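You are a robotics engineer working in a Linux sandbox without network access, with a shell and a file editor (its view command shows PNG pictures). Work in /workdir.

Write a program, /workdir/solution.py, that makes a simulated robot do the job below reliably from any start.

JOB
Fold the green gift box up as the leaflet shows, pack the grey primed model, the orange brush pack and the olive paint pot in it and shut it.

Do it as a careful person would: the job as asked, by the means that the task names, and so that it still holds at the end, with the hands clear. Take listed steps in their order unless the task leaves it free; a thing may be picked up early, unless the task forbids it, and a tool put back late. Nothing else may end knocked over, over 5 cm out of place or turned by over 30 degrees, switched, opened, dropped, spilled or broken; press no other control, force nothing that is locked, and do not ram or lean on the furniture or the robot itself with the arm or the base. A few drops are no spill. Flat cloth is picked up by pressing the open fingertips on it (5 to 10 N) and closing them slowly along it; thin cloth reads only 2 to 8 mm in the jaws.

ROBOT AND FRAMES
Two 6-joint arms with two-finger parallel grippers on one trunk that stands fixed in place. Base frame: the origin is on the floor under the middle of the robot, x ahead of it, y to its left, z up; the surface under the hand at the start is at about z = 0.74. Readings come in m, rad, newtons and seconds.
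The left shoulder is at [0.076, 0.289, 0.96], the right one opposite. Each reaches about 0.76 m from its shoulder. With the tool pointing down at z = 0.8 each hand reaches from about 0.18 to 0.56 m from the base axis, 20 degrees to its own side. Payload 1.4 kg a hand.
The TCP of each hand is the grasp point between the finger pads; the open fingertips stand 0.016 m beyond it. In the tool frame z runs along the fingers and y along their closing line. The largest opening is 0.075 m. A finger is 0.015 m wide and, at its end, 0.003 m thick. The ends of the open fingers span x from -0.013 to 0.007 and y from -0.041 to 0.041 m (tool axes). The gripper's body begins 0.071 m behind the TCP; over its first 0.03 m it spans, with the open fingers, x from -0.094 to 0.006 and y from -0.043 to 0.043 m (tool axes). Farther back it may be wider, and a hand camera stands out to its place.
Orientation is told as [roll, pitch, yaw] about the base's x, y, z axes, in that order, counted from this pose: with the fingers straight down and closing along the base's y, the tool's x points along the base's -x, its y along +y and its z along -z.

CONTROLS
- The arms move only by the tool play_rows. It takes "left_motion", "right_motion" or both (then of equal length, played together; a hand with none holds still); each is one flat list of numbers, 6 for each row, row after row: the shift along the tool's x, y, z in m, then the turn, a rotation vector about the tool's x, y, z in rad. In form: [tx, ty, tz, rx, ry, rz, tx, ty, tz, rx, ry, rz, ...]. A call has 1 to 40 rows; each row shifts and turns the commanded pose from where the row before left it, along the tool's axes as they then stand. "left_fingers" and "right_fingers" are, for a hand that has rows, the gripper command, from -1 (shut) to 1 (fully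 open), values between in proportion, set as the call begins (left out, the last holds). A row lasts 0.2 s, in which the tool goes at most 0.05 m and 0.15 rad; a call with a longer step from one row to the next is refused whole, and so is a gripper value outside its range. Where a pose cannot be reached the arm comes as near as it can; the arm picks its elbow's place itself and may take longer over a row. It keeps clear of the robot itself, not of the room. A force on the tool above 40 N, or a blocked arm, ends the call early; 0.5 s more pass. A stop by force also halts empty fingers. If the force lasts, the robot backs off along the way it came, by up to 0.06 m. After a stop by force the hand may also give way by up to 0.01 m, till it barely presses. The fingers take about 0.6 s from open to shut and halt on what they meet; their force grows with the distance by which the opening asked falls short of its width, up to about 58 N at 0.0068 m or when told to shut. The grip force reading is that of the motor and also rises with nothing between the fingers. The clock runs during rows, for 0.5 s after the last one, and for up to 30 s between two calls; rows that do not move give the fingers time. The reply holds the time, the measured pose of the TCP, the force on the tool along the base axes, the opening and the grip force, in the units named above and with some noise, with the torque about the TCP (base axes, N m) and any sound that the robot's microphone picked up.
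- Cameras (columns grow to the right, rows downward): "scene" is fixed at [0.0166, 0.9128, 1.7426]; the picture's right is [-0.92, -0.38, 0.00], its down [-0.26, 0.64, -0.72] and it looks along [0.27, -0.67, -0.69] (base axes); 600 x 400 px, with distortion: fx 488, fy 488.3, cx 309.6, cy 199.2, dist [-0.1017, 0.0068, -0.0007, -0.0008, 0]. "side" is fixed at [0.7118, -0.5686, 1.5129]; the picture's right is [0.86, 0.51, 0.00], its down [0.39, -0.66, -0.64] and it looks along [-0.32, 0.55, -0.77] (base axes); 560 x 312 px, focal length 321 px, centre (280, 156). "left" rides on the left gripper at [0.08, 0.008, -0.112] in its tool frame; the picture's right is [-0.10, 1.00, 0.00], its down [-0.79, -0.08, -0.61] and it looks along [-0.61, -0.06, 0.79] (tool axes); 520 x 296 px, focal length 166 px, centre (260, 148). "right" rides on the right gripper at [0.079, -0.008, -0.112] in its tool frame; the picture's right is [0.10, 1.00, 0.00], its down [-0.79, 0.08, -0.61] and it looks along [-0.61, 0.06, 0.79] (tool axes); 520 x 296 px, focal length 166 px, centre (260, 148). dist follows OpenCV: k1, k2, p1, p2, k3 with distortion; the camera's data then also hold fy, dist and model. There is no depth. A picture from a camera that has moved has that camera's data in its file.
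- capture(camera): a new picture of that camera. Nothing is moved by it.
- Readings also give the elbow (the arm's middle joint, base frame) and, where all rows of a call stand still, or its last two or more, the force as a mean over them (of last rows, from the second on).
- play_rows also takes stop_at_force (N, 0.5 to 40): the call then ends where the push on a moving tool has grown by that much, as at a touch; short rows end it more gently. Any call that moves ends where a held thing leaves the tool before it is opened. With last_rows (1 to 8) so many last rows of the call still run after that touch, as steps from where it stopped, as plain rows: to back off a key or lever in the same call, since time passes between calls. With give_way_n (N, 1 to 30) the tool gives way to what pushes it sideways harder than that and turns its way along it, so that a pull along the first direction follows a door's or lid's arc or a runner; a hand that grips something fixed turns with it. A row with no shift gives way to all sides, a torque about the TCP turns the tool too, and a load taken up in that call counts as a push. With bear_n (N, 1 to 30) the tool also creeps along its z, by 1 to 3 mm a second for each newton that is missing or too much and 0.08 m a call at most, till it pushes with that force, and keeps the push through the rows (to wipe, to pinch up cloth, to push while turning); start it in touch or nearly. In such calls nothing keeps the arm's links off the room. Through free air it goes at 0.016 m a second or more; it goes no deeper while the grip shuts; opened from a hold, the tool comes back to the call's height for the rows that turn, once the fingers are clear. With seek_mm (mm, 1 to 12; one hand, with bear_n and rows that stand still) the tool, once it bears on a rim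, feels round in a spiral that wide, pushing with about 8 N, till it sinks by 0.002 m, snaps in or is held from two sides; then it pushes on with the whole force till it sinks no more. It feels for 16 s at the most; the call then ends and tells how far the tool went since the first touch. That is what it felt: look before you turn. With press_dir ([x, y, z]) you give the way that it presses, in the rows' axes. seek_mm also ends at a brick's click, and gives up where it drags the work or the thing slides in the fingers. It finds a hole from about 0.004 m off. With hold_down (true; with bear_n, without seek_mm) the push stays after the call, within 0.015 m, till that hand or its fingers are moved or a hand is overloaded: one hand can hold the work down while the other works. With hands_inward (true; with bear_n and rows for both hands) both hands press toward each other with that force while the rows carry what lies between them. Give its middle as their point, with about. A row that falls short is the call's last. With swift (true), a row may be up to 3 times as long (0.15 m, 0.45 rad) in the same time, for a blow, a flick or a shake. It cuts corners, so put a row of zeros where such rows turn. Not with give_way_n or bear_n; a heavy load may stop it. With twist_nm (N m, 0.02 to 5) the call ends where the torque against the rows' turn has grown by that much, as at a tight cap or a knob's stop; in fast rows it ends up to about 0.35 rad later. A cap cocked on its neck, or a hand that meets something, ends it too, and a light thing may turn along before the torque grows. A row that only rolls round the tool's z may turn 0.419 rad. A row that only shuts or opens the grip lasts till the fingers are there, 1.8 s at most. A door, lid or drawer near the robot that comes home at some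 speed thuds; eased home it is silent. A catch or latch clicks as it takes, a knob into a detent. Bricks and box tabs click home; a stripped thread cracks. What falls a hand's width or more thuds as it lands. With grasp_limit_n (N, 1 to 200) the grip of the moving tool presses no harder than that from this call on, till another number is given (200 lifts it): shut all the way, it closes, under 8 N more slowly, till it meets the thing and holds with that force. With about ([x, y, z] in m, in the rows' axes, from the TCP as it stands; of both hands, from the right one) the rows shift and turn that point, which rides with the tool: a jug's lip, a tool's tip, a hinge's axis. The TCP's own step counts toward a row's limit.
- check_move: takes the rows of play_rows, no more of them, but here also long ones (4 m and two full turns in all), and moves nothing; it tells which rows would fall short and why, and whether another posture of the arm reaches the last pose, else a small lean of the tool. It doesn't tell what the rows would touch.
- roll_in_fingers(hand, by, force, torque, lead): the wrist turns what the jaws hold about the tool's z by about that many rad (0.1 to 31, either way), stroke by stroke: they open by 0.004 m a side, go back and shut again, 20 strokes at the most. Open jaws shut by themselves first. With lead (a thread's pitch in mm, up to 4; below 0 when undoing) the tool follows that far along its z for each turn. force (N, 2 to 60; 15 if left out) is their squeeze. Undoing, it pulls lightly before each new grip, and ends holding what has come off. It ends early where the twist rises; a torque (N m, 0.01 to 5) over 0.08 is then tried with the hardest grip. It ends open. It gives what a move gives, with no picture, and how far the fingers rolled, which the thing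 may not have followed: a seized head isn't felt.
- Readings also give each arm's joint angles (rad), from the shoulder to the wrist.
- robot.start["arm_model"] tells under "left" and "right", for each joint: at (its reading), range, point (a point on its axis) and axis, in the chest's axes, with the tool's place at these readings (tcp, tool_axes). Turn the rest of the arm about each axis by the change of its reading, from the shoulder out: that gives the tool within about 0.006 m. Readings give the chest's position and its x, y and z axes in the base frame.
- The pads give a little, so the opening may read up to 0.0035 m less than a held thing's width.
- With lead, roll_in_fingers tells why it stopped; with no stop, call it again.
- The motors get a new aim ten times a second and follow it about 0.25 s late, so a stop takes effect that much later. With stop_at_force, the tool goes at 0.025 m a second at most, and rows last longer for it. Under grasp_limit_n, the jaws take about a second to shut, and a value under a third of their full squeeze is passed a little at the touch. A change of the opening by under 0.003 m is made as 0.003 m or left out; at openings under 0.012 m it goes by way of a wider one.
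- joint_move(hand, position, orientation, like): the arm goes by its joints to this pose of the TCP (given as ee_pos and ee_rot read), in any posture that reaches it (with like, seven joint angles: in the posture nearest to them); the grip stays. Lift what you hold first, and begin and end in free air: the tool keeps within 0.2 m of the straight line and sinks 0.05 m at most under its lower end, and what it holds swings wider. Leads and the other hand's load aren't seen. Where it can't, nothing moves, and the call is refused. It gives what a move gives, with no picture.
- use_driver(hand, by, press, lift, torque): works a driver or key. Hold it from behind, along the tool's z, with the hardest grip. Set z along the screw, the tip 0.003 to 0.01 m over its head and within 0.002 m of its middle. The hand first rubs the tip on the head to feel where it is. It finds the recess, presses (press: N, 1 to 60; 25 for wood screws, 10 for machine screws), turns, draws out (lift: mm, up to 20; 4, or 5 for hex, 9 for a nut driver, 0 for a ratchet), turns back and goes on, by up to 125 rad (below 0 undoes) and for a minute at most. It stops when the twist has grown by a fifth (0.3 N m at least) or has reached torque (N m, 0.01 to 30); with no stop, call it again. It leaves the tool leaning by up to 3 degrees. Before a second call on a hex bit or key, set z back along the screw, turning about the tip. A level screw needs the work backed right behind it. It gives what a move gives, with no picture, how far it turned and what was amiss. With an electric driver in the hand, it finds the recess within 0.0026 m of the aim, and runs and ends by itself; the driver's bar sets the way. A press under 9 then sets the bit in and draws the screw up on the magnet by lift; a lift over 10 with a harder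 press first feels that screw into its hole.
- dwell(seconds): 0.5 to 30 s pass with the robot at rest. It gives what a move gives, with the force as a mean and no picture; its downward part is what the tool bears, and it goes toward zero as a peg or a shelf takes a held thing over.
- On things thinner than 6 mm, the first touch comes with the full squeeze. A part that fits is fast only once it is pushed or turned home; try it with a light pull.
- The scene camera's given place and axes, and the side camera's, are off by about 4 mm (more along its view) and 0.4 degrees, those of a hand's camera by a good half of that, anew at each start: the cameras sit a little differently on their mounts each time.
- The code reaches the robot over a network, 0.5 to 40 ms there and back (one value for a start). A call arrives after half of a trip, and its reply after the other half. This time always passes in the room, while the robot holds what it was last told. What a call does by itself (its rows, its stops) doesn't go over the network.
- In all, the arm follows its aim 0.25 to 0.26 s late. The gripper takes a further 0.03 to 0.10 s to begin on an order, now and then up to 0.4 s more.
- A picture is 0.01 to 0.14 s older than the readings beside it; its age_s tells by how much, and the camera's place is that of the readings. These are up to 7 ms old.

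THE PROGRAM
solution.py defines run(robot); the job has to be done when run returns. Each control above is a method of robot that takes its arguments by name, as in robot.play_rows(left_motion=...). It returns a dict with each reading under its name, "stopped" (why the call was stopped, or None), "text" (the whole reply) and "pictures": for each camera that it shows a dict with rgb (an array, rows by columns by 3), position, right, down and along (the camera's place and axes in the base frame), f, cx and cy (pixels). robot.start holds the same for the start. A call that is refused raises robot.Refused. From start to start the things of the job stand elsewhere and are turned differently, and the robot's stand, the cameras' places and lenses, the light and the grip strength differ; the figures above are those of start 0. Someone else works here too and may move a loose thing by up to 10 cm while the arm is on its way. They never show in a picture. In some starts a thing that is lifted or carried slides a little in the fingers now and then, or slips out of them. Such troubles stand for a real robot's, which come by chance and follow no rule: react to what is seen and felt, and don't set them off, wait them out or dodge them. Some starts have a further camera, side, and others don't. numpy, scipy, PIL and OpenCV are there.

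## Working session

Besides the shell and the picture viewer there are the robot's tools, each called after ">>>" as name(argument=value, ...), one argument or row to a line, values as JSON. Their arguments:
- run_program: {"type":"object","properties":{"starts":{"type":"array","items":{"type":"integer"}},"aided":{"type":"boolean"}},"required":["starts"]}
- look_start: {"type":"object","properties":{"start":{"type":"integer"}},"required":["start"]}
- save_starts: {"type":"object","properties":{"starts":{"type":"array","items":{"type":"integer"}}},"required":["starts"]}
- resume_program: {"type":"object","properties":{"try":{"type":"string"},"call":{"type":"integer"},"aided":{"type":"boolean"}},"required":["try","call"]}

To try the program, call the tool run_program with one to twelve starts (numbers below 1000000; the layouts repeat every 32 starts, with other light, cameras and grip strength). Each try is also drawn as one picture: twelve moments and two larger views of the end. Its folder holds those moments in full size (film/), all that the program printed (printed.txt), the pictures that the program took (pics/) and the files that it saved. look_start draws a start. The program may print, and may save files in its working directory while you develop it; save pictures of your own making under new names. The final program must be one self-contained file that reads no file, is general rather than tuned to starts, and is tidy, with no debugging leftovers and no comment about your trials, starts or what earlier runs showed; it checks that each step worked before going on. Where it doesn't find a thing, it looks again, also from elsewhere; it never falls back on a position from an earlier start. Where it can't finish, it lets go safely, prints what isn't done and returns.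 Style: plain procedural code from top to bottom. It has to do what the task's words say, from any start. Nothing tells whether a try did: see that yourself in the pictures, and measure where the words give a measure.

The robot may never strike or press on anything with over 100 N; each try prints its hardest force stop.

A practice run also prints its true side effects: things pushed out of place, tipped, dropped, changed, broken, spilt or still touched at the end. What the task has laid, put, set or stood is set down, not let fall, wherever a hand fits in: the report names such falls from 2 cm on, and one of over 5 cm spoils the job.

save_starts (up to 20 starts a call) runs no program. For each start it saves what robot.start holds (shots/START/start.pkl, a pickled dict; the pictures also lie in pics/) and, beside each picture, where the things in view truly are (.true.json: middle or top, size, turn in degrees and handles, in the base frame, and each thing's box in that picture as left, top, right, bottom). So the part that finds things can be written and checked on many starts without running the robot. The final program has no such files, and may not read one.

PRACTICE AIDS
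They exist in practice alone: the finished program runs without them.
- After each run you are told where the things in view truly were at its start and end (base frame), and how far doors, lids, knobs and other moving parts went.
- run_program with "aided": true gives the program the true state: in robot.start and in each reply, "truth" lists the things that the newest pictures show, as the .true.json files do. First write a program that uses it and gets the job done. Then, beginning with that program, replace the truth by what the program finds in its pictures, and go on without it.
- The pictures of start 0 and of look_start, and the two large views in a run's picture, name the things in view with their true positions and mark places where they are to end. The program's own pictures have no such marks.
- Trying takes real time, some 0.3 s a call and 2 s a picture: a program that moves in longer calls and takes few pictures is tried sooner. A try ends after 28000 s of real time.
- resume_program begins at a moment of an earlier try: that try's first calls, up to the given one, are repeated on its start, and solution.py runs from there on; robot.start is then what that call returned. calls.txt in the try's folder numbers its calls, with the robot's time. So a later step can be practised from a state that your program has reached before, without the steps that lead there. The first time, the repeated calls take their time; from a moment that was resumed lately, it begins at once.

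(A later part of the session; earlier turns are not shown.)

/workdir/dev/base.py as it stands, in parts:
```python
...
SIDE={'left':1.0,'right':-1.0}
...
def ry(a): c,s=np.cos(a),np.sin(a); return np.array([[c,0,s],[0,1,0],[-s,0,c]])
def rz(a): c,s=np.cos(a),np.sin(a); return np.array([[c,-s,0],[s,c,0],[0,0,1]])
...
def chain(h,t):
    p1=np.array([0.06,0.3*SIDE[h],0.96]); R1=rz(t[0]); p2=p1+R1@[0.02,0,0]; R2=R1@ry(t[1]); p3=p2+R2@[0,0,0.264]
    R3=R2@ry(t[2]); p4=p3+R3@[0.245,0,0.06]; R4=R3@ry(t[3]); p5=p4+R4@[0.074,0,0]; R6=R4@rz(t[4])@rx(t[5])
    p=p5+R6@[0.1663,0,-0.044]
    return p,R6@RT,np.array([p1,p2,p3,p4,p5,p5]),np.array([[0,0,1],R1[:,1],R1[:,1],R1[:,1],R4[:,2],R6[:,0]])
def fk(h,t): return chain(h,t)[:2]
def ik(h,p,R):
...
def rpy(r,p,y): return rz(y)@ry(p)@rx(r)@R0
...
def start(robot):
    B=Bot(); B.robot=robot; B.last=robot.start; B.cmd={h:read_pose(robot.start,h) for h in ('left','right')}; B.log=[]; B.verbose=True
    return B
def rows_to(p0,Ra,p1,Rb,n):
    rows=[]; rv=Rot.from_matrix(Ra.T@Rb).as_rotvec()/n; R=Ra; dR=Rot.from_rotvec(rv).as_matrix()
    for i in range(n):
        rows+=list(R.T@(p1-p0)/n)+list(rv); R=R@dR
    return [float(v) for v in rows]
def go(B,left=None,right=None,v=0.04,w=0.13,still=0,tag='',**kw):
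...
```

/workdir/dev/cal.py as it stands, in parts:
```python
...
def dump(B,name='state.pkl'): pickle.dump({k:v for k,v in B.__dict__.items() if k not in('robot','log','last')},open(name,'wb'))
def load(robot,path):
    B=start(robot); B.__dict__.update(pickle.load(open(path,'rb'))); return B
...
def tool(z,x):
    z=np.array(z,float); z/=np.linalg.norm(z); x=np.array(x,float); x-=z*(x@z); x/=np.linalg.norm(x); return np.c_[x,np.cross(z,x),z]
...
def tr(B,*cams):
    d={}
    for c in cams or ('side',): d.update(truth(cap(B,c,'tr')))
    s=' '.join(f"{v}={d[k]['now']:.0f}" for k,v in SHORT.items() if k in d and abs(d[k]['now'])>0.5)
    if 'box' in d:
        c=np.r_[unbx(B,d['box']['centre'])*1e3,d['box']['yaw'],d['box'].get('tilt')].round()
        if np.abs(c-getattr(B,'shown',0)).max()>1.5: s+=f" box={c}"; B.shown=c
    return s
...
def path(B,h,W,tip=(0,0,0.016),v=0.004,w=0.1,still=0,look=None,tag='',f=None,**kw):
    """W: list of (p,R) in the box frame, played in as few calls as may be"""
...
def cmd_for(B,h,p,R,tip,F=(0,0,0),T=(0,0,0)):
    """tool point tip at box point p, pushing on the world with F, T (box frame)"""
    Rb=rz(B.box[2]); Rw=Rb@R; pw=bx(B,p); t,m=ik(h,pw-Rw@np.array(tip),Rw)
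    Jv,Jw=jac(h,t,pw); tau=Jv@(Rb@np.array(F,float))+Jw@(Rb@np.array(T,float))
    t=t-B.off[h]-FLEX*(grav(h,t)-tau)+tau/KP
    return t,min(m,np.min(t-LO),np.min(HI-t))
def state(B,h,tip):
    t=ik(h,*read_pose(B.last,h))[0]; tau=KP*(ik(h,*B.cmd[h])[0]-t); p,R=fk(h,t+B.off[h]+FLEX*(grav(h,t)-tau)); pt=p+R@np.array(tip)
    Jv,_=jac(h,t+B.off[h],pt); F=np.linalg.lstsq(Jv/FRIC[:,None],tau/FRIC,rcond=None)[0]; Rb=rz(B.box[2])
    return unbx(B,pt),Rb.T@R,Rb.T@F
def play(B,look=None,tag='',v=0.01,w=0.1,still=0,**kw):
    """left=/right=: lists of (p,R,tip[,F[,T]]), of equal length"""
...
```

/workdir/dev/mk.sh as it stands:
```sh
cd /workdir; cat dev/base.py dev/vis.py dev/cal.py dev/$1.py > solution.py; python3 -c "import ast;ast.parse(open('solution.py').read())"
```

>>> run_program(
  starts=[22],
)

```text
start 22: the program ran to its end; ended at 0 s after 4 calls; force stops 0; side effects: none; picture: runs/023_start22/film.png
truly, at the start (base frame, m): green gift box middle [0.38, 0.076, 0.741], turned 2.0 degrees; grey primed model middle [0.477, -0.145, 0.757], turned -62.0 degrees; green gift box inside top [0.38, 0.078, 0.743], turned 2.0 degrees; orange brush pack middle [0.321, -0.212, 0.75], turned 0.0 degrees; olive paint pot middle [0.309, -0.15, 0.756], turned -64.0 degrees; green gift box left side middle [0.264, 0.073, 0.741], turned to 0.0 degrees (shut 90.0, open 0.0); green gift box left back ear middle [0.261, 0.173, 0.741], turned to 0.0 degrees (shut 90.0, open 0.0); green gift box back wall middle [0.377, 0.177, 0.741], turned to -0.0 degrees (shut 90.0, open 0.0); green gift box inner wall middle [0.384, -0.081, 0.741], turned to -0.0 degrees (shut 90.0, open 0.0); green gift box wall top middle [0.383, -0.053, 0.741], turned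 to -0.0 degrees (shut 90.0, open 0.0); green gift box left front ear middle [0.267, -0.03, 0.741], turned to -0.0 degrees (shut 90.0, open 0.0); green gift box front wall middle [0.383, -0.025, 0.741], turned to -0.0 degrees (shut 90.0, open 0.0); green gift box left lid wing middle [0.268, 0.273, 0.741], turned to 0.0 degrees (shut 90.0, open 0.0); green gift box lid middle [0.374, 0.273, 0.741], turned to 0.0 degrees (shut 90.0, open 0.0); green gift box right side middle [0.496, 0.079, 0.741], turned to 0.0 degrees (shut 90.0, open 0.0); green gift box right back ear middle [0.493, 0.18, 0.741], turned to 0.0 degrees (shut 90.0, open 0.0)
truly, at the end (base frame, m): green gift box middle [0.38, 0.076, 0.741], turned 2.0 degrees; grey primed model middle [0.477, -0.145, 0.757], turned -62.0 degrees; green gift box inside top [0.38, 0.078, 0.743], turned 2.0 degrees; orange brush pack middle [0.321, -0.212, 0.75], turned 0.0 degrees; olive paint pot middle [0.309, -0.15, 0.756], turned -64.0 degrees; green gift box left side middle [0.264, 0.073, 0.741], turned to 0.0 degrees (shut 90.0, open 0.0); green gift box left back ear middle [0.261, 0.173, 0.741], turned to 0.0 degrees (shut 90.0, open 0.0); green gift box back wall middle [0.377, 0.177, 0.741], turned to -0.0 degrees (shut 90.0, open 0.0); green gift box inner wall middle [0.384, -0.081, 0.741], turned to -0.0 degrees (shut 90.0, open 0.0); green gift box wall top middle [0.383, -0.053, 0.741], turned to -0.0 degrees (shut 90.0, open 0.0); green gift box left front ear middle [0.267, -0.03, 0.741], turned to -0.0 degrees (shut 90.0, open 0.0); green gift box front wall middle [0.383, -0.025, 0.741], turned to -0.0 degrees (shut 90.0, open 0.0); green gift box left lid wing middle [0.268, 0.273, 0.741],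 turned to 0.0 degrees (shut 90.0, open 0.0); green gift box lid middle [0.374, 0.273, 0.741], turned to 0.0 degrees (shut 90.0, open 0.0); green gift box right side middle [0.496, 0.079, 0.741], turned to 0.0 degrees (shut 90.0, open 0.0); green gift box right back ear middle [0.493, 0.18, 0.741], turned to 0.0 degrees (shut 90.0, open 0.0)
truly, parts that move: green gift box left side turns from 90 (shut) to 0 (open) degrees: 0 at the start, 0 to 0 on the way, 0 at the end; green gift box left back ear turns from 90 (shut) to 0 (open) degrees: 0 at the start, 0 to 0 on the way, 0 at the end; green gift box back wall turns from 90 (shut) to 0 (open) degrees: -0 at the start, -0 to -0 on the way, -0 at the end; green gift box inner wall turns from 90 (shut) to 0 (open) degrees: -0 at the start, -0 to -0 on the way, -0 at the end; green gift box wall top turns from 90 (shut) to 0 (open) degrees: -0 at the start, -0 to -0 on the way, -0 at the end; green gift box left front ear turns from 90 (shut) to 0 (open) degrees: -0 at the start, -0 to -0 on the way, -0 at the end; green gift box front wall turns from 90 (shut) to 0 (open) degrees: -0 at the start, -0 to -0 on the way, -0 at the end; green gift box left lid wing turns from 90 (shut) to 0 (open) degrees: 0 at the start, 0 to 0 on the way, 0 at the end
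0.1275501251220703 {'stopped': None, 'every row is in reach': ''}
0.23946046829223633 {'stopped': None, 'right hand would fall short': 'row 4 (row 4: the arm would meet the other arm; short by 0.085 m and 0.0 rad; no clear posture reaches the last pose from here; it does with the tool turned by [-0.052, -0.454, 0.262] rad about the base axes)'}
0.3847959041595459 {'stopped': None, 'right hand would fall short': 'row 3, 4 (row 3: the arm would meet the other arm; short by 0.031 m and 0.0 rad; no clear posture reaches the last pose from here; it does with the tool turned by [0.192, -0.436, 0.227] rad about the base axes)'}
0.49941253662109375 {'stopped': None, 'right hand would fall short': 'row 3, 4 (row 3: the arm would meet the other arm; short by 0.069 m and 0.0 rad; no clear posture reaches the last pose from here; it does with the tool turned by [0.227, 0.122, -0.017] rad about the base axes)'}
```

```bash
cd /workdir; cat > dev/e11.py <<'E'
import re
def run(robot):
    B=start(robot); rng=np.random.default_rng(0); D=[]; t0=time.time()
    def rnd(h,p,tilt=0.9):
        for _ in range(200):
            a=rng.uniform(-np.pi,np.pi); b=rng.uniform(0,tilt)*rng.choice([0.4,1]); c=rng.uniform(-np.pi,np.pi)
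            R=tool((np.sin(b)*np.cos(a),np.sin(b)*np.sin(a),-np.cos(b)),(np.cos(c),np.sin(c),0))
            if all(ik(h,q,R)[1]>0.05 for q in p): return R
    def via(h,p,R,n=4):
        t0=ik(h,*B.cmd[h])[0]; t1=ik(h,p,R)[0]; cur=B.cmd[h]; rows=[]
        for s in np.linspace(0,1,n+1)[1:]:
            nx=fk(h,t0+(t1-t0)*s); rows+=rows_to(*cur,*nx,1); cur=nx
        return rows
    for f in (1,-1):
        go(B,left=([0.3,0.3,0.95],rpy(0,0,0)),right=([0.3,-0.3,0.95],rpy(0,0,0)),left_fingers=f,right_fingers=f)
        for i in range(500):
            pl=np.array([rng.uniform(0.28,0.48),rng.uniform(-0.02,0.12),rng.uniform(0.74,0.88)]); a=rng.uniform(-1.2,1.2)
            pe=pl+[0,0,rng.uniform(-0.1,0.1)]; pr=pe+0.28*np.array([np.sin(a),-np.cos(a),0])
            Rl=rnd('left',[pl]); Rr=rnd('right',[pr,(pr+pe)/2,pe])
            if Rl is None or Rr is None: continue
            try: r=robot.check_move(left_motion=via('left',pl,Rl)+[0.0]*6*7,right_motion=via('right',pr,Rr)+rows_to(pr,Rr,pe,Rr,7))
            except robot.Refused as e: continue
            D.append(('arm',f,pl,Rl,pr,pe,Rr,r['text']))
        for i in range(200):
            p0=np.array([0.4,rng.uniform(-0.05,0.45),rng.uniform(0.74,0.9)]); p1=p0-[0.28,0,0]; R=rnd('left',[p0,(p0+p1)/2,p1],1.2)
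            if R is None: continue
            try: r=robot.check_move(left_motion=via('left',p0,R)+rows_to(p0,R,p1,R,7))
            except robot.Refused as e: continue
            D.append(('body',f,p0,p1,R,r['text']))
    pickle.dump(D,open('/workdir/tmp/probe.pkl','wb')); print(len(D),time.time()-t0)
E
sh dev/mk.sh e11
```

```text
(no output)
```

>>> run_program(
  starts=[22],
  aided=true,
)

```text
start 22: the program ran to its end; ended at 17 s after 1388 calls; force stops 0; side effects: none; picture: runs/024_start22/film.png
truly, at the start (base frame, m): green gift box middle [0.38, 0.076, 0.741], turned 2.0 degrees; grey primed model middle [0.477, -0.145, 0.757], turned -62.0 degrees; green gift box inside top [0.38, 0.078, 0.743], turned 2.0 degrees; orange brush pack middle [0.321, -0.212, 0.75], turned 0.0 degrees; olive paint pot middle [0.309, -0.15, 0.756], turned -64.0 degrees; green gift box left side middle [0.264, 0.073, 0.741], turned to 0.0 degrees (shut 90.0, open 0.0); green gift box left back ear middle [0.261, 0.173, 0.741], turned to 0.0 degrees (shut 90.0, open 0.0); green gift box back wall middle [0.377, 0.177, 0.741], turned to -0.0 degrees (shut 90.0, open 0.0); green gift box inner wall middle [0.384, -0.081, 0.741], turned to -0.0 degrees (shut 90.0, open 0.0); green gift box wall top middle [0.383, -0.053, 0.741], turned to -0.0 degrees (shut 90.0, open 0.0); green gift box left front ear middle [0.267, -0.03, 0.741], turned to -0.0 degrees (shut 90.0, open 0.0); green gift box front wall middle [0.383, -0.025, 0.741], turned to -0.0 degrees (shut 90.0, open 0.0); green gift box left lid wing middle [0.268, 0.273, 0.741], turned to 0.0 degrees (shut 90.0, open 0.0); green gift box lid middle [0.374, 0.273, 0.741], turned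 to 0.0 degrees (shut 90.0, open 0.0); green gift box right side middle [0.496, 0.079, 0.741], turned to 0.0 degrees (shut 90.0, open 0.0); green gift box right back ear middle [0.493, 0.18, 0.741], turned to 0.0 degrees (shut 90.0, open 0.0)
truly, at the end (base frame, m): green gift box middle [0.38, 0.076, 0.741], turned 2.0 degrees; grey primed model middle [0.477, -0.145, 0.757], turned -62.0 degrees; green gift box inside top [0.38, 0.078, 0.743], turned 2.0 degrees; orange brush pack middle [0.321, -0.212, 0.75], turned 0.0 degrees; olive paint pot middle [0.309, -0.15, 0.756], turned -64.0 degrees; green gift box left lid wing middle [0.268, 0.273, 0.741], turned to 0.0 degrees (shut 90.0, open 0.0); green gift box lid middle [0.374, 0.273, 0.741], turned to 0.0 degrees (shut 90.0, open 0.0); green gift box lid flap middle [0.371, 0.365, 0.741], turned to 0.0 degrees (shut 90.0, open 0.0); green gift box left back ear middle [0.261, 0.173, 0.741], turned to 0.0 degrees (shut 90.0, open 0.0); green gift box back wall middle [0.377, 0.177, 0.741], turned to -0.0 degrees (shut 90.0, open 0.0); green gift box right lid wing middle [0.48, 0.279, 0.741], turned to 0.0 degrees (shut 90.0, open 0.0); green gift box right back ear middle [0.493, 0.18, 0.741], turned to 0.0 degrees (shut 90.0, open 0.0); green gift box left side middle [0.264, 0.073, 0.741], turned to 0.0 degrees (shut 90.0, open 0.0); green gift box inner wall middle [0.384, -0.081, 0.741], turned to -0.0 degrees (shut 90.0, open 0.0); green gift box wall top middle [0.383, -0.053, 0.741], turned to -0.0 degrees (shut 90.0, open 0.0); green gift box left front ear middle [0.267, -0.03, 0.741], turned to -0.0 degrees (shut 90.0, open 0.0)
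truly, parts that move: green gift box left side turns from 90 (shut) to 0 (open) degrees: 0 at the start, 0 to 0 on the way, 0 at the end; green gift box left back ear turns from 90 (shut) to 0 (open) degrees: 0 at the start, 0 to 0 on the way, 0 at the end; green gift box back wall turns from 90 (shut) to 0 (open) degrees: -0 at the start, -0 to -0 on the way, -0 at the end; green gift box inner wall turns from 90 (shut) to 0 (open) degrees: -0 at the start, -0 to -0 on the way, -0 at the end; green gift box wall top turns from 90 (shut) to 0 (open) degrees: -0 at the start, -0 to -0 on the way, -0 at the end; green gift box left front ear turns from 90 (shut) to 0 (open) degrees: -0 at the start, -0 to -0 on the way, -0 at the end; green gift box front wall turns from 90 (shut) to 0 (open) degrees: -0 at the start, -0 to -0 on the way, -0 at the end; green gift box left lid wing turns from 90 (shut) to 0 (open) degrees: 0 at the start, 0 to 0 on the way, 0 at the end
[] t=1.6 stop=None left dp=[2.1 0.5 0. ] dr=[ 0.2 -0.1  0.4] F=[0.6, -0.4, -0.2] w=0.0751 right dp=[-0.1  0.7 -0.5] dr=[ 0.1  0.2 -0.1] F=[0.6, 1.4, 0.0] w=0.0751
[] t=10.0 stop=None left dp=[ 1.   0.  -0.2] dr=[0.1 0.  0. ] F=[0.4, -0.3, 0.8] w=0.0 right dp=[ 0.   0.9 -0.3] dr=[0.1 0.  0.1] F=[0.6, -0.7, 0.3] w=0.0
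1386 182.41877698898315
```

```bash
cd /workdir; cat > tmp/fitcol.py <<'E'
import sys; sys.path.insert(0,'dev')
from base import *
import re,collections
from scipy.optimize import least_squares
D=pickle.load(open('tmp/probe.pkl','rb')); A=[];Bd=[]; cnt=collections.Counter()
for d in D:
    m=re.search(r'\(row (\d+): ([^;]*); short by ([\d.]+) m',d[-1])
    cnt[(d[0],m and m.group(2),m and int(m.group(1))>4)]+=1
    if not m or int(m.group(1))<=5: continue
    k=int(m.group(1))-4; sh=float(m.group(3))
    if d[0]=='arm' and 'other arm' in m.group(2):
        _,f,pl,Rl,pr,pe,Rr,_=d; L=np.linalg.norm(pe-pr); p=pr+(pe-pr)*(k/7-sh/L); A.append((f,ik('left',pl,Rl)[0],ik('right',p,Rr)[0],sh))
    if d[0]=='body' and 'body' in m.group(2):
        _,f,p0,p1,R,_=d; p=p0+(p1-p0)*(k/7-sh/0.28); Bd.append((f,ik('left',p,R)[0],sh))
print(cnt,len(A),len(Bd)); print(np.histogram([a[3] for a in A],20))
pickle.dump((A,Bd),open('tmp/probe2.pkl','wb'))
E
python3 tmp/fitcol.py
```

```text
Counter({('arm', 'the arm would meet the other arm', True): 723, ('body', "the arm would meet the robot's body", True): 364, ('arm', "the arm would meet the robot's body", False): 189, ('arm', None, None): 53, ('body', None, None): 36, ('arm', 'the arm would meet the other arm', False): 21}) 693 364
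(array([51, 34, 40, 33, 31, 25, 41, 38, 38, 27, 29, 28, 36, 32, 44, 27, 45, 39, 32, 23]), array([0.004 , 0.006 , 0.0081, 0.0101, 0.0122, 0.0142, 0.0163, 0.0183, 0.0204, 0.0224, 0.0245, 0.0265, 0.0286, 0.0306, 0.0327, 0.0347, 0.0368, 0.0388, 0.0409, 0.043 , 0.045 ]))
```

```bash
cd /workdir; cat > tmp/fitcol2.py <<'E'
import sys; sys.path.insert(0,'dev')
from base import *
from scipy.optimize import least_squares
A,Bd=pickle.load(open('tmp/probe2.pkl','rb'))
# frames: 0 tool, 1 link4 (origin p4), 2 link5 (origin p5), 3 forearm (origin p3); finger spheres shift with opening
S=np.array([(0,-.003,.003,.008,.012,1),(0,-.012,.008,-.02,.022,1),(0,-.02,.012,-.055,.03,1),(0,-.055,.012,-.06,.028,1),
 (0,-.02,.03,-.085,.03,2),(0,-.07,.03,-.085,.03,2),(0,-.044,0,-.115,.04,0),(0,-.044,0,-.15,.04,0),(0,.02,0,-.13,.02,0),(0,.055,0.005,-.125,.02,0),(0,.085,.008,-.118,.025,0),
 (2,0,0,0,.04,0),(2,0,0,.04,.04,0),(1,0,0,0,.04,0),(1,0.03,0,0.03,.04,0),(3,.2,0,.06,.04,0),(3,.15,0,.06,.04,0),(3,.1,0,.05,.045,0),(3,.04,0,.03,.05,0)])
def frames(h,t):
    p,R,P,_=chain(h,t); R3=rz(t[0])@ry(t[1]+t[2]); R4=R3@ry(t[3]); return np.array([p,P[3],P[4],P[2]]),np.array([R,R4,R4@rz(t[4]),R3])
def spheres(S,F,f,m):
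    P,R=F; out=[];rad=[]
    for k,x,y,z,r,kind in S:
        k=int(k)
        for s in ((1,-1) if kind else (m if k==0 and x>0 else 1,)):
            yy=s*(y+(0.0375*(f>0) if kind==1 else 0*f)); v=np.stack([x+0*f,yy+0*f,z+0*f],-1)
            out.append(P[:,k]+np.einsum('nij,nj->ni',R[:,k],v)); rad.append(r)
    return np.stack(out,1),np.array(rad)
pack=lambda L:tuple(np.array(v) for v in zip(*L))
FL=pack([frames('left',a[1]) for a in A]); FR=pack([frames('right',a[2]) for a in A]); fa=np.array([a[0] for a in A],float)
FB=pack([frames('left',a[1]) for a in Bd]); fb=np.array([a[0] for a in Bd],float)
def boxd(c,lo,hi):
    d=np.maximum(lo-c,c-hi); return np.linalg.norm(np.maximum(d,0),axis=-1)+np.minimum(d.max(-1),0)
def res(x,split=False):
    T=S.copy(); T[:,1:5]=x[:-4].reshape(-1,4); a,r=spheres(T,FL,fa,1); b,_=spheres(T,FR,fa,-1)
    d=(np.linalg.norm(a[:,:,None]-b[:,None],axis=-1)-r[:,None]-r[None]).reshape(len(a),-1).min(1)
    c,_=spheres(T,FB,fb,1); e=(boxd(c,np.array([-.3,-x[-1],x[-2]]),np.array([x[-4],x[-1],x[-3]]))-r).min(1)
    if split: return d,e
    return np.r_[d,e,(x-x0)*0.1]
x0=np.r_[S[:,1:5].ravel(),0.16,0.89,0.85,0.42]
r=least_squares(res,x0,loss='soft_l1',f_scale=0.004,max_nfev=25); d,e=res(r.x,True)
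print(np.c_[S[:,0],r.x[:-4].reshape(-1,4)*1e3,S[:,5]].round().astype(int).tolist(),r.x[-4:]); print(np.percentile(d*1e3,[1,5,25,50,75,95,99]).round(1),np.percentile(e*1e3,[1,5,25,50,75,95,99]).round(1))
for i in np.argsort(-e)[:6]: print(e[i].round(3),fk('left',Bd[i][1])[0],fk('left',Bd[i][1])[1][:,2])
E
time python3 tmp/fitcol2.py
```

```text
[[0, 4, 0, 15, 6, 1], [0, 6, 8, -14, 6, 1], [0, 9, 23, -60, 4, 1], [0, -80, 23, -54, 9, 1], [0, -19, 42, -90, 6, 2], [0, -81, 31, -84, 13, 2], [0, -33, -10, -117, 10, 0], [0, -43, 2, -156, 33, 0], [0, 8, -3, -135, 4, 0], [0, 39, -7, -121, 5, 0], [0, 92, 6, -125, 11, 0], [2, 1, 2, -5, 29, 0], [2, -1, -2, 68, 36, 0], [1, 15, -1, 5, 50, 0], [1, 31, -9, 6, 37, 0], [3, 220, -1, 60, 44, 0], [3, 163, 0, 57, 36, 0], [3, 42, -14, 68, 67, 0], [3, 102, 8, 47, 30, 0]] [0.1624 0.8694 0.7967 0.4328]
[-10.7  -6.8  -2.8  -0.1   2.8   8.6  11.5] [-11.4  -7.8  -3.   -0.2   3.   24.2  47.6]
0.067 [0.254  0.2987 0.8626] [ 0.2829 -0.3065 -0.9089]
0.059 [0.237  0.2166 0.8633] [ 0.1828 -0.1895 -0.9647]
0.051 [0.232  0.3157 0.8765] [ 0.0896 -0.1154 -0.9893]
0.051 [0.224  0.4377 0.8869] [ 0.1692  0.5296 -0.8312]
0.046 [0.236  0.2949 0.8183] [ 0.1691 -0.0867 -0.9818]
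0.044 [0.22   0.3369 0.8709] [ 0.0342 -0.0796 -0.9962]
real	0m40.065s
user	0m32.766s
sys	0m9.359s
```

```bash
cd /workdir; cat >> dev/cal.py <<'E'
HAND=np.array([(2,0,12,8,1),(4,6,-14,9,1),(6,20,-58,9,1),(-35,12,-25,12,1),(-78,22,-56,11,1),(-19,40,-88,10,2),(-80,31,-85,14,2),(-44,0,-115,28,0),(-43,0,-156,33,0),(8,0,-133,10,0),(42,0,-124,10,0),(90,0,-123,15,0)])
def balls(h,t,w=0.075):
    p,R,P,_=chain(h,t); R3=rz(t[0])@ry(t[1]+t[2]); R4=R3@ry(t[3]); R5=R4@rz(t[4]); C=[];r=[]
    for x,y,z,q,k in HAND:
        for s in ((1,-1) if k else (1,)): C.append(p+R@[x*1e-3,s*(y*1e-3+(k==1)*w/2),z*1e-3]); r.append(q*1e-3)
    for o,M,v,q in ((P[4],R5,(0,0,-.005),.03),(P[4],R5,(0,0,.068),.036),(P[3],R4,(.015,0,.005),.05),(P[2],R3,(.22,0,.06),.044),(P[2],R3,(.16,0,.057),.038),(P[2],R3,(.1,0,.05),.04),(P[2],R3,(.04,0,.05),.06)):
        C.append(o+M@v); r.append(q)
    return np.array(C),np.array(r)
def gap(a,b): return (np.linalg.norm(a[0][:,None]-b[0][None],axis=-1)-a[1][:,None]-b[1][None]).min()
def body_gap(h,a):
    d=np.maximum([-.3,-.433,.797]-a[0],a[0]-[.163,.433,.87]); e=np.linalg.norm(np.maximum(d,0),axis=-1)+np.minimum(d.max(-1),0)
    return min((e-a[1]).min(),(np.linalg.norm(a[0][:-3]-[.07,.3*SIDE[h],.93],axis=1)-a[1][:-3]-0.07).min())
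TIP=(-0.002,0,0.016)
def best_hold(B,h,spots,others,F=(0,0,-24),w=0.075):
    """others: waypoints of the working hand"""
    o='left' if h=='right' else 'right'; O=[]
    for q in others:
        O+=[balls(o,cmd_for(B,o,*q)[0],w),balls(o,cmd_for(B,o,*q[:3])[0],w)]
    O=(np.vstack([a[0] for a in O]),np.concatenate([a[1] for a in O])); best=(-9,)
    for p in spots:
        for lean in (0,0.15,0.3,0.45,0.6):
            for az in np.arange(0,6.2,np.pi/4) if lean else (0,):
                for c in np.arange(0,6.2,np.pi/4):
                    R=tool((np.sin(lean)*np.cos(az),np.sin(lean)*np.sin(az),-np.cos(lean)),(np.cos(c),np.sin(c),0))
                    t1,m1=cmd_for(B,h,p,R,TIP,F); t0,m0=cmd_for(B,h,p,R,TIP); m2=cmd_for(B,h,np.array(p)+[0,0,0.07],R,TIP)[1]
                    if min(m0,m1,m2)<0.08: continue
                    off=np.linalg.norm(fk(h,t1)[0]-fk(h,t0)[0]); g=min(min(gap(b,O),body_gap(h,b)) for b in (balls(h,t1,0),balls(h,t0,0)))
                    s=min(g,0.03)-0.3*max(0,off-0.06)-0.01*lean-(off>0.11)
                    if s>best[0]: best=(s,p,R,g,off,lean)
    print('hold',best[1],best[2][:,2].round(2),best[2][:,0].round(2),np.round(best[3:],3)); return best[1:3]
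E
cat > dev/e10.py <<'E'
def run(robot):
    B=load(robot,'/workdir/runs/005_start22/state.pkl'); L=('left',)
    y=0.03; Rv=tool((-0.09,0,-1),(0,1,0)); out=(-0.002,0.0375,0.016)
    A=lambda th,r:(0.0925+r*np.cos(np.radians(th)),y,0.003+r*np.sin(np.radians(th)))
    over=lambda th:(A(th,0.038),Rv,out,(-8*np.sin(np.radians(th)),0,8*np.cos(np.radians(th))))
    S=[(p,Rv,out,F) for p,F in (((0.1415,y,0.002),(-3,0,-4)),((0.1415,y,0.002),(-7,0,-4)),((0.1415,y,0.002),(-11,0,-3)),((0.1415,y,0.003),(-11,0,0)),((0.141,y,0.008),(-11,0,2.5)),((0.1385,y,0.016),(-10,0,4)),((0.135,y,0.022),(-9,0,3)),((0.130,y,0.027),(-8,0,2)),((0.118,y,0.031),(-7,0,1)),((0.107,y,0.035),(-7,0,0)),(A(90,0.036),(-7,0,0)))]
    HP,Rr=best_hold(B,'right',[(-0.06,-0.05,0.003),(-0.03,-0.05,0.003)],S[2::3]+[over(110),over(140)],(3,0,-24))
    play(B,left=[((0.150,y,0.05),Rv,out)],v=0.04,look=L)
    play(B,right=[(np.array(HP)+[0,0,0.05],Rr,TIP)],right_fingers=-1,v=0.04)
    play(B,right=[(HP,Rr,TIP),(HP,Rr,TIP,(3,0,-24))],v=0.02)
    play(B,left=[((0.150,y,0.002),Rv,out),((0.150,y,0.002),Rv,out,(0,0,-3))],v=0.015,look=L); dump(B,'s1.pkl')
    for q in S:
        play(B,left=[q],look=L)
        if state(B,'left',out)[0][0]<q[0][0]-0.03: return
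    back=lambda:play(B,left=[(A(90,0.038),Rv,out),((0.135,y,0.03),Rv,out)],look=L,v=0.02,tag='back')
    back()
    for th in (110,125,140):
        play(B,left=[(A(60,0.04),Rv,out),(A(90,0.038),Rv,out,(-4,0,0)),over(th)],look=L,v=0.015)
        back()
    robot.dwell(seconds=20); print(tr(B,*L))
    dump(B)
E
sh dev/mk.sh e10
```

```text
(no output)
```

>>> resume_program(
  try="005_start22",
  call=24,
  aided=true,
)

```text
start 22: the program ran to its end; ended at 43 s after 3 calls; force stops 0; side effects: none; picture: runs/025_start22/film.png
truly, at the start (base frame, m): green gift box middle [0.38, 0.076, 0.741], turned 2.0 degrees; grey primed model middle [0.477, -0.145, 0.757], turned -62.0 degrees; green gift box inside top [0.38, 0.078, 0.743], turned 2.0 degrees; orange brush pack middle [0.321, -0.212, 0.75], turned 0.0 degrees; olive paint pot middle [0.309, -0.15, 0.756], turned -64.0 degrees; green gift box left side middle [0.264, 0.073, 0.741], turned to 0.0 degrees (shut 90.0, open 0.0); green gift box left back ear middle [0.261, 0.173, 0.741], turned to 0.0 degrees (shut 90.0, open 0.0); green gift box back wall middle [0.377, 0.177, 0.741], turned to -0.0 degrees (shut 90.0, open 0.0); green gift box inner wall middle [0.384, -0.081, 0.741], turned to -0.0 degrees (shut 90.0, open 0.0); green gift box wall top middle [0.383, -0.053, 0.741], turned to -0.0 degrees (shut 90.0, open 0.0); green gift box left front ear middle [0.267, -0.03, 0.741], turned to -0.0 degrees (shut 90.0, open 0.0); green gift box front wall middle [0.383, -0.025, 0.741], turned to -0.0 degrees (shut 90.0, open 0.0); green gift box left lid wing middle [0.268, 0.273, 0.741], turned to 0.0 degrees (shut 90.0, open 0.0); green gift box lid middle [0.374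, 0.273, 0.741], turned to 0.0 degrees (shut 90.0, open 0.0); green gift box right side middle [0.496, 0.079, 0.741], turned to 0.0 degrees (shut 90.0, open 0.0); green gift box right back ear middle [0.493, 0.18, 0.741], turned to 0.0 degrees (shut 90.0, open 0.0)
truly, at the end (base frame, m): green gift box middle [0.38, 0.076, 0.741], turned 2.0 degrees; grey primed model middle [0.477, -0.145, 0.757], turned -62.0 degrees; green gift box inside top [0.38, 0.078, 0.743], turned 2.0 degrees; orange brush pack middle [0.321, -0.212, 0.75], turned 0.0 degrees; olive paint pot middle [0.309, -0.15, 0.756], turned -64.0 degrees; green gift box right side middle [0.496, 0.079, 0.741], turned to 0.0 degrees (shut 90.0, open 0.0); green gift box right back ear middle [0.493, 0.18, 0.741], turned to 0.0 degrees (shut 90.0, open 0.0); green gift box left front ear middle [0.267, -0.03, 0.741], turned to -0.0 degrees (shut 90.0, open 0.0); green gift box front wall middle [0.383, -0.025, 0.741], turned to -0.0 degrees (shut 90.0, open 0.0); green gift box wall top middle [0.383, -0.053, 0.741], turned to -0.0 degrees (shut 90.0, open 0.0); green gift box left side middle [0.264, 0.073, 0.741], turned to 0.0 degrees (shut 90.0, open 0.0); green gift box inner wall middle [0.384, -0.081, 0.741], turned to -0.0 degrees (shut 90.0, open 0.0); green gift box back wall middle [0.377, 0.177, 0.741], turned to -0.0 degrees (shut 90.0, open 0.0); green gift box right front ear middle [0.499, -0.023, 0.741], turned to -0.0 degrees (shut 90.0, open 0.0); green gift box right lid wing middle [0.48, 0.279, 0.741], turned to 0.0 degrees (shut 90.0, open 0.0); green gift box left back ear middle [0.261, 0.173, 0.741], turned to 0.0 degrees (shut 90.0, open 0.0)
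truly, parts that move: green gift box left side turns from 90 (shut) to 0 (open) degrees: 0 at the start, 0 to 0 on the way, 0 at the end; green gift box left back ear turns from 90 (shut) to 0 (open) degrees: 0 at the start, 0 to 0 on the way, 0 at the end; green gift box back wall turns from 90 (shut) to 0 (open) degrees: -0 at the start, -0 to -0 on the way, -0 at the end; green gift box inner wall turns from 90 (shut) to 0 (open) degrees: -0 at the start, -0 to -0 on the way, -0 at the end; green gift box wall top turns from 90 (shut) to 0 (open) degrees: -0 at the start, -0 to -0 on the way, -0 at the end; green gift box left front ear turns from 90 (shut) to 0 (open) degrees: -0 at the start, -0 to -0 on the way, -0 at the end; green gift box front wall turns from 90 (shut) to 0 (open) degrees: -0 at the start, -0 to -0 on the way, -0 at the end; green gift box left lid wing turns from 90 (shut) to 0 (open) degrees: 0 at the start, 0 to 0 on the way, 0 at the end
hold (-0.06, -0.05, 0.003) [ 0.15  0.   -0.99] [ 0.7  -0.71  0.11] [0.001 0.078 0.15 ]
 l [150 30 50] d=[-4.7 2. -1.2] r=[0 1 0] F=[0.4 -0.2 0.1] w=75.1 g=0 o=4    box=[-2. 12.  1.  2.  0.]
STOP None {'right hand out of reach, approached as far as the arm can': 'row 23 (row 23: the arm would meet the other arm; short by 0.014 m and 0.105 rad)'}
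```

```bash
cd /workdir; ls; ls dev runs | head -80; wc -l dev/*.py; cat dev/base.py
```

```text
dev
pics
runs
shots
solution.py
start0
tmp
dev:
base.py
cal.py
e1.py
e10.py
e11.py
e2.py
e3.py
e4.py
e5.py
e6.py
e7.py
e8.py
e9.py
kin.py
mk.sh
mont.py
vis.py

runs:
003_start0
004_start13
004_start22
005_start22
006_start22
007_start22
008_start22
009_start22
010_start22
011_start22
012_start22
013_start22
014_start22
015_start22
016_start22
017_start22
018_start22
019_start22
020_start22
021_start22
022_start22
023_start22
024_start22
025_start22
   60 dev/base.py
  164 dev/cal.py
   17 dev/e1.py
   21 dev/e10.py
   30 dev/e11.py
   23 dev/e2.py
    2 dev/e3.py
   17 dev/e4.py
   24 dev/e5.py
   23 dev/e6.py
   12 dev/e7.py
   13 dev/e8.py
   26 dev/e9.py
    2 dev/kin.py
   15 dev/mont.py
   51 dev/vis.py
  500 total
import time, pickle, os
import numpy as np
import cv2
from scipy.spatial.transform import Rotation as Rot
np.set_printoptions(precision=4, suppress=True, linewidth=200)
R0 = np.diag([-1.0, 1.0, -1.0])
SIDE={'left':1.0,'right':-1.0}
def rx(a): c,s=np.cos(a),np.sin(a); return np.array([[1,0,0],[0,c,-s],[0,s,c]])
def ry(a): c,s=np.cos(a),np.sin(a); return np.array([[c,0,s],[0,1,0],[-s,0,c]])
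def rz(a): c,s=np.cos(a),np.sin(a); return np.array([[c,-s,0],[s,c,0],[0,0,1]])
RT=np.array([[0,0,1.],[0,1,0],[-1,0,0]])
LO=np.array([-2.5,-1.536,0.035-np.pi/2,-1.536,-1.536,-2.059]); HI=np.array([2.5,2.059,3.054-np.pi/2,1.536,1.536,2.059])
def canon(h,q):
    s=SIDE[h]; return np.array([-s*q[0],q[1],q[3]-np.pi/2,q[4],s*(q[5]-np.pi/2),-s*q[6]])
def chain(h,t):
    p1=np.array([0.06,0.3*SIDE[h],0.96]); R1=rz(t[0]); p2=p1+R1@[0.02,0,0]; R2=R1@ry(t[1]); p3=p2+R2@[0,0,0.264]
    R3=R2@ry(t[2]); p4=p3+R3@[0.245,0,0.06]; R4=R3@ry(t[3]); p5=p4+R4@[0.074,0,0]; R6=R4@rz(t[4])@rx(t[5])
    p=p5+R6@[0.1663,0,-0.044]
    return p,R6@RT,np.array([p1,p2,p3,p4,p5,p5]),np.array([[0,0,1],R1[:,1],R1[:,1],R1[:,1],R4[:,2],R6[:,0]])
def fk(h,t): return chain(h,t)[:2]
def ik(h,p,R):
    R6=R@RT.T; w=np.asarray(p)-R6@[0.1663,0,-0.044]-[0.06,0.3*SIDE[h],0.96]
    t1=np.arctan2(w[1],w[0]); M=rz(-t1)@R6
    t5=np.arcsin(np.clip(M[1,0],-1,1)); a=np.arctan2(-M[2,0],M[0,0]); N=(ry(a)@rz(t5)).T@M; t6=np.arctan2(N[2,1],N[1,1])
    x=np.hypot(w[0],w[1])-0.02-0.074*np.cos(a); z=w[2]+0.074*np.sin(a); d=np.hypot(x,z); L=np.hypot(0.245,0.06)
    c=(d*d-0.264**2-L*L)/(2*0.264*L); e=np.arccos(np.clip(c,-1,1))
    t2=np.arctan2(x,z)-np.arctan2(L*np.sin(e),0.264+L*np.cos(e)); t3=e-np.arctan2(0.245,0.06)
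    t=np.array([t1,t2,t3,a-t2-t3,t5,t6])
    return t,min(np.min(t-LO),np.min(HI-t),(0.264+L-d)*10)
def rpy(r,p,y): return rz(y)@ry(p)@rx(r)@R0
def read_pose(r,h): return np.array(r[h+'_ee_pos']), rpy(*r[h+'_ee_rot'])
class Bot: pass
def start(robot):
    B=Bot(); B.robot=robot; B.last=robot.start; B.cmd={h:read_pose(robot.start,h) for h in ('left','right')}; B.log=[]; B.verbose=True
    return B
def rows_to(p0,Ra,p1,Rb,n):
    rows=[]; rv=Rot.from_matrix(Ra.T@Rb).as_rotvec()/n; R=Ra; dR=Rot.from_rotvec(rv).as_matrix()
    for i in range(n):
        rows+=list(R.T@(p1-p0)/n)+list(rv); R=R@dR
    return [float(v) for v in rows]
def go(B,left=None,right=None,v=0.04,w=0.13,still=0,tag='',**kw):
    T={h:t for h,t in (('left',left),('right',right)) if t is not None}
    n=1
    for h,(p,R) in T.items():
        if ik(h,p,R)[1]<0.02: print('UNREACHABLE',tag,h,p,ik(h,p,R)); return None
        n=max(n,int(np.ceil(np.linalg.norm(np.array(p)-B.cmd[h][0])/v)),int(np.ceil(Rot.from_matrix(B.cmd[h][1].T@R).magnitude()/w)))
    for h,(p,R) in T.items():
        kw[h+'_motion']=rows_to(*B.cmd[h],np.array(p,float),R,n)+[0.0]*6*still
        B.cmd[h]=(np.array(p,float),R)
    t=time.time(); r=B.robot.play_rows(**kw); B.last=r
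    s=f'[{tag}] t={r["time"]} stop={r["stopped"]}'
    for h in T:
        p,R=read_pose(r,h)
        s+=f' {h} dp={((p-B.cmd[h][0])*1000).round(1)} dr={np.degrees(Rot.from_matrix(R@B.cmd[h][1].T).as_rotvec()).round(1)} F={r[h+"_contact_force"]} w={r[h+"_gripper_width"]}'
    if B.verbose: print(s)
    B.log.append((tag,r,dict(B.cmd)))
    return r
def cap(B,c,tag=''):
    r=B.robot.capture(camera=c); B.log.append((tag,r,dict(B.cmd))); return r
def save(B): pickle.dump(B.log,open('log.pkl','wb'))
```

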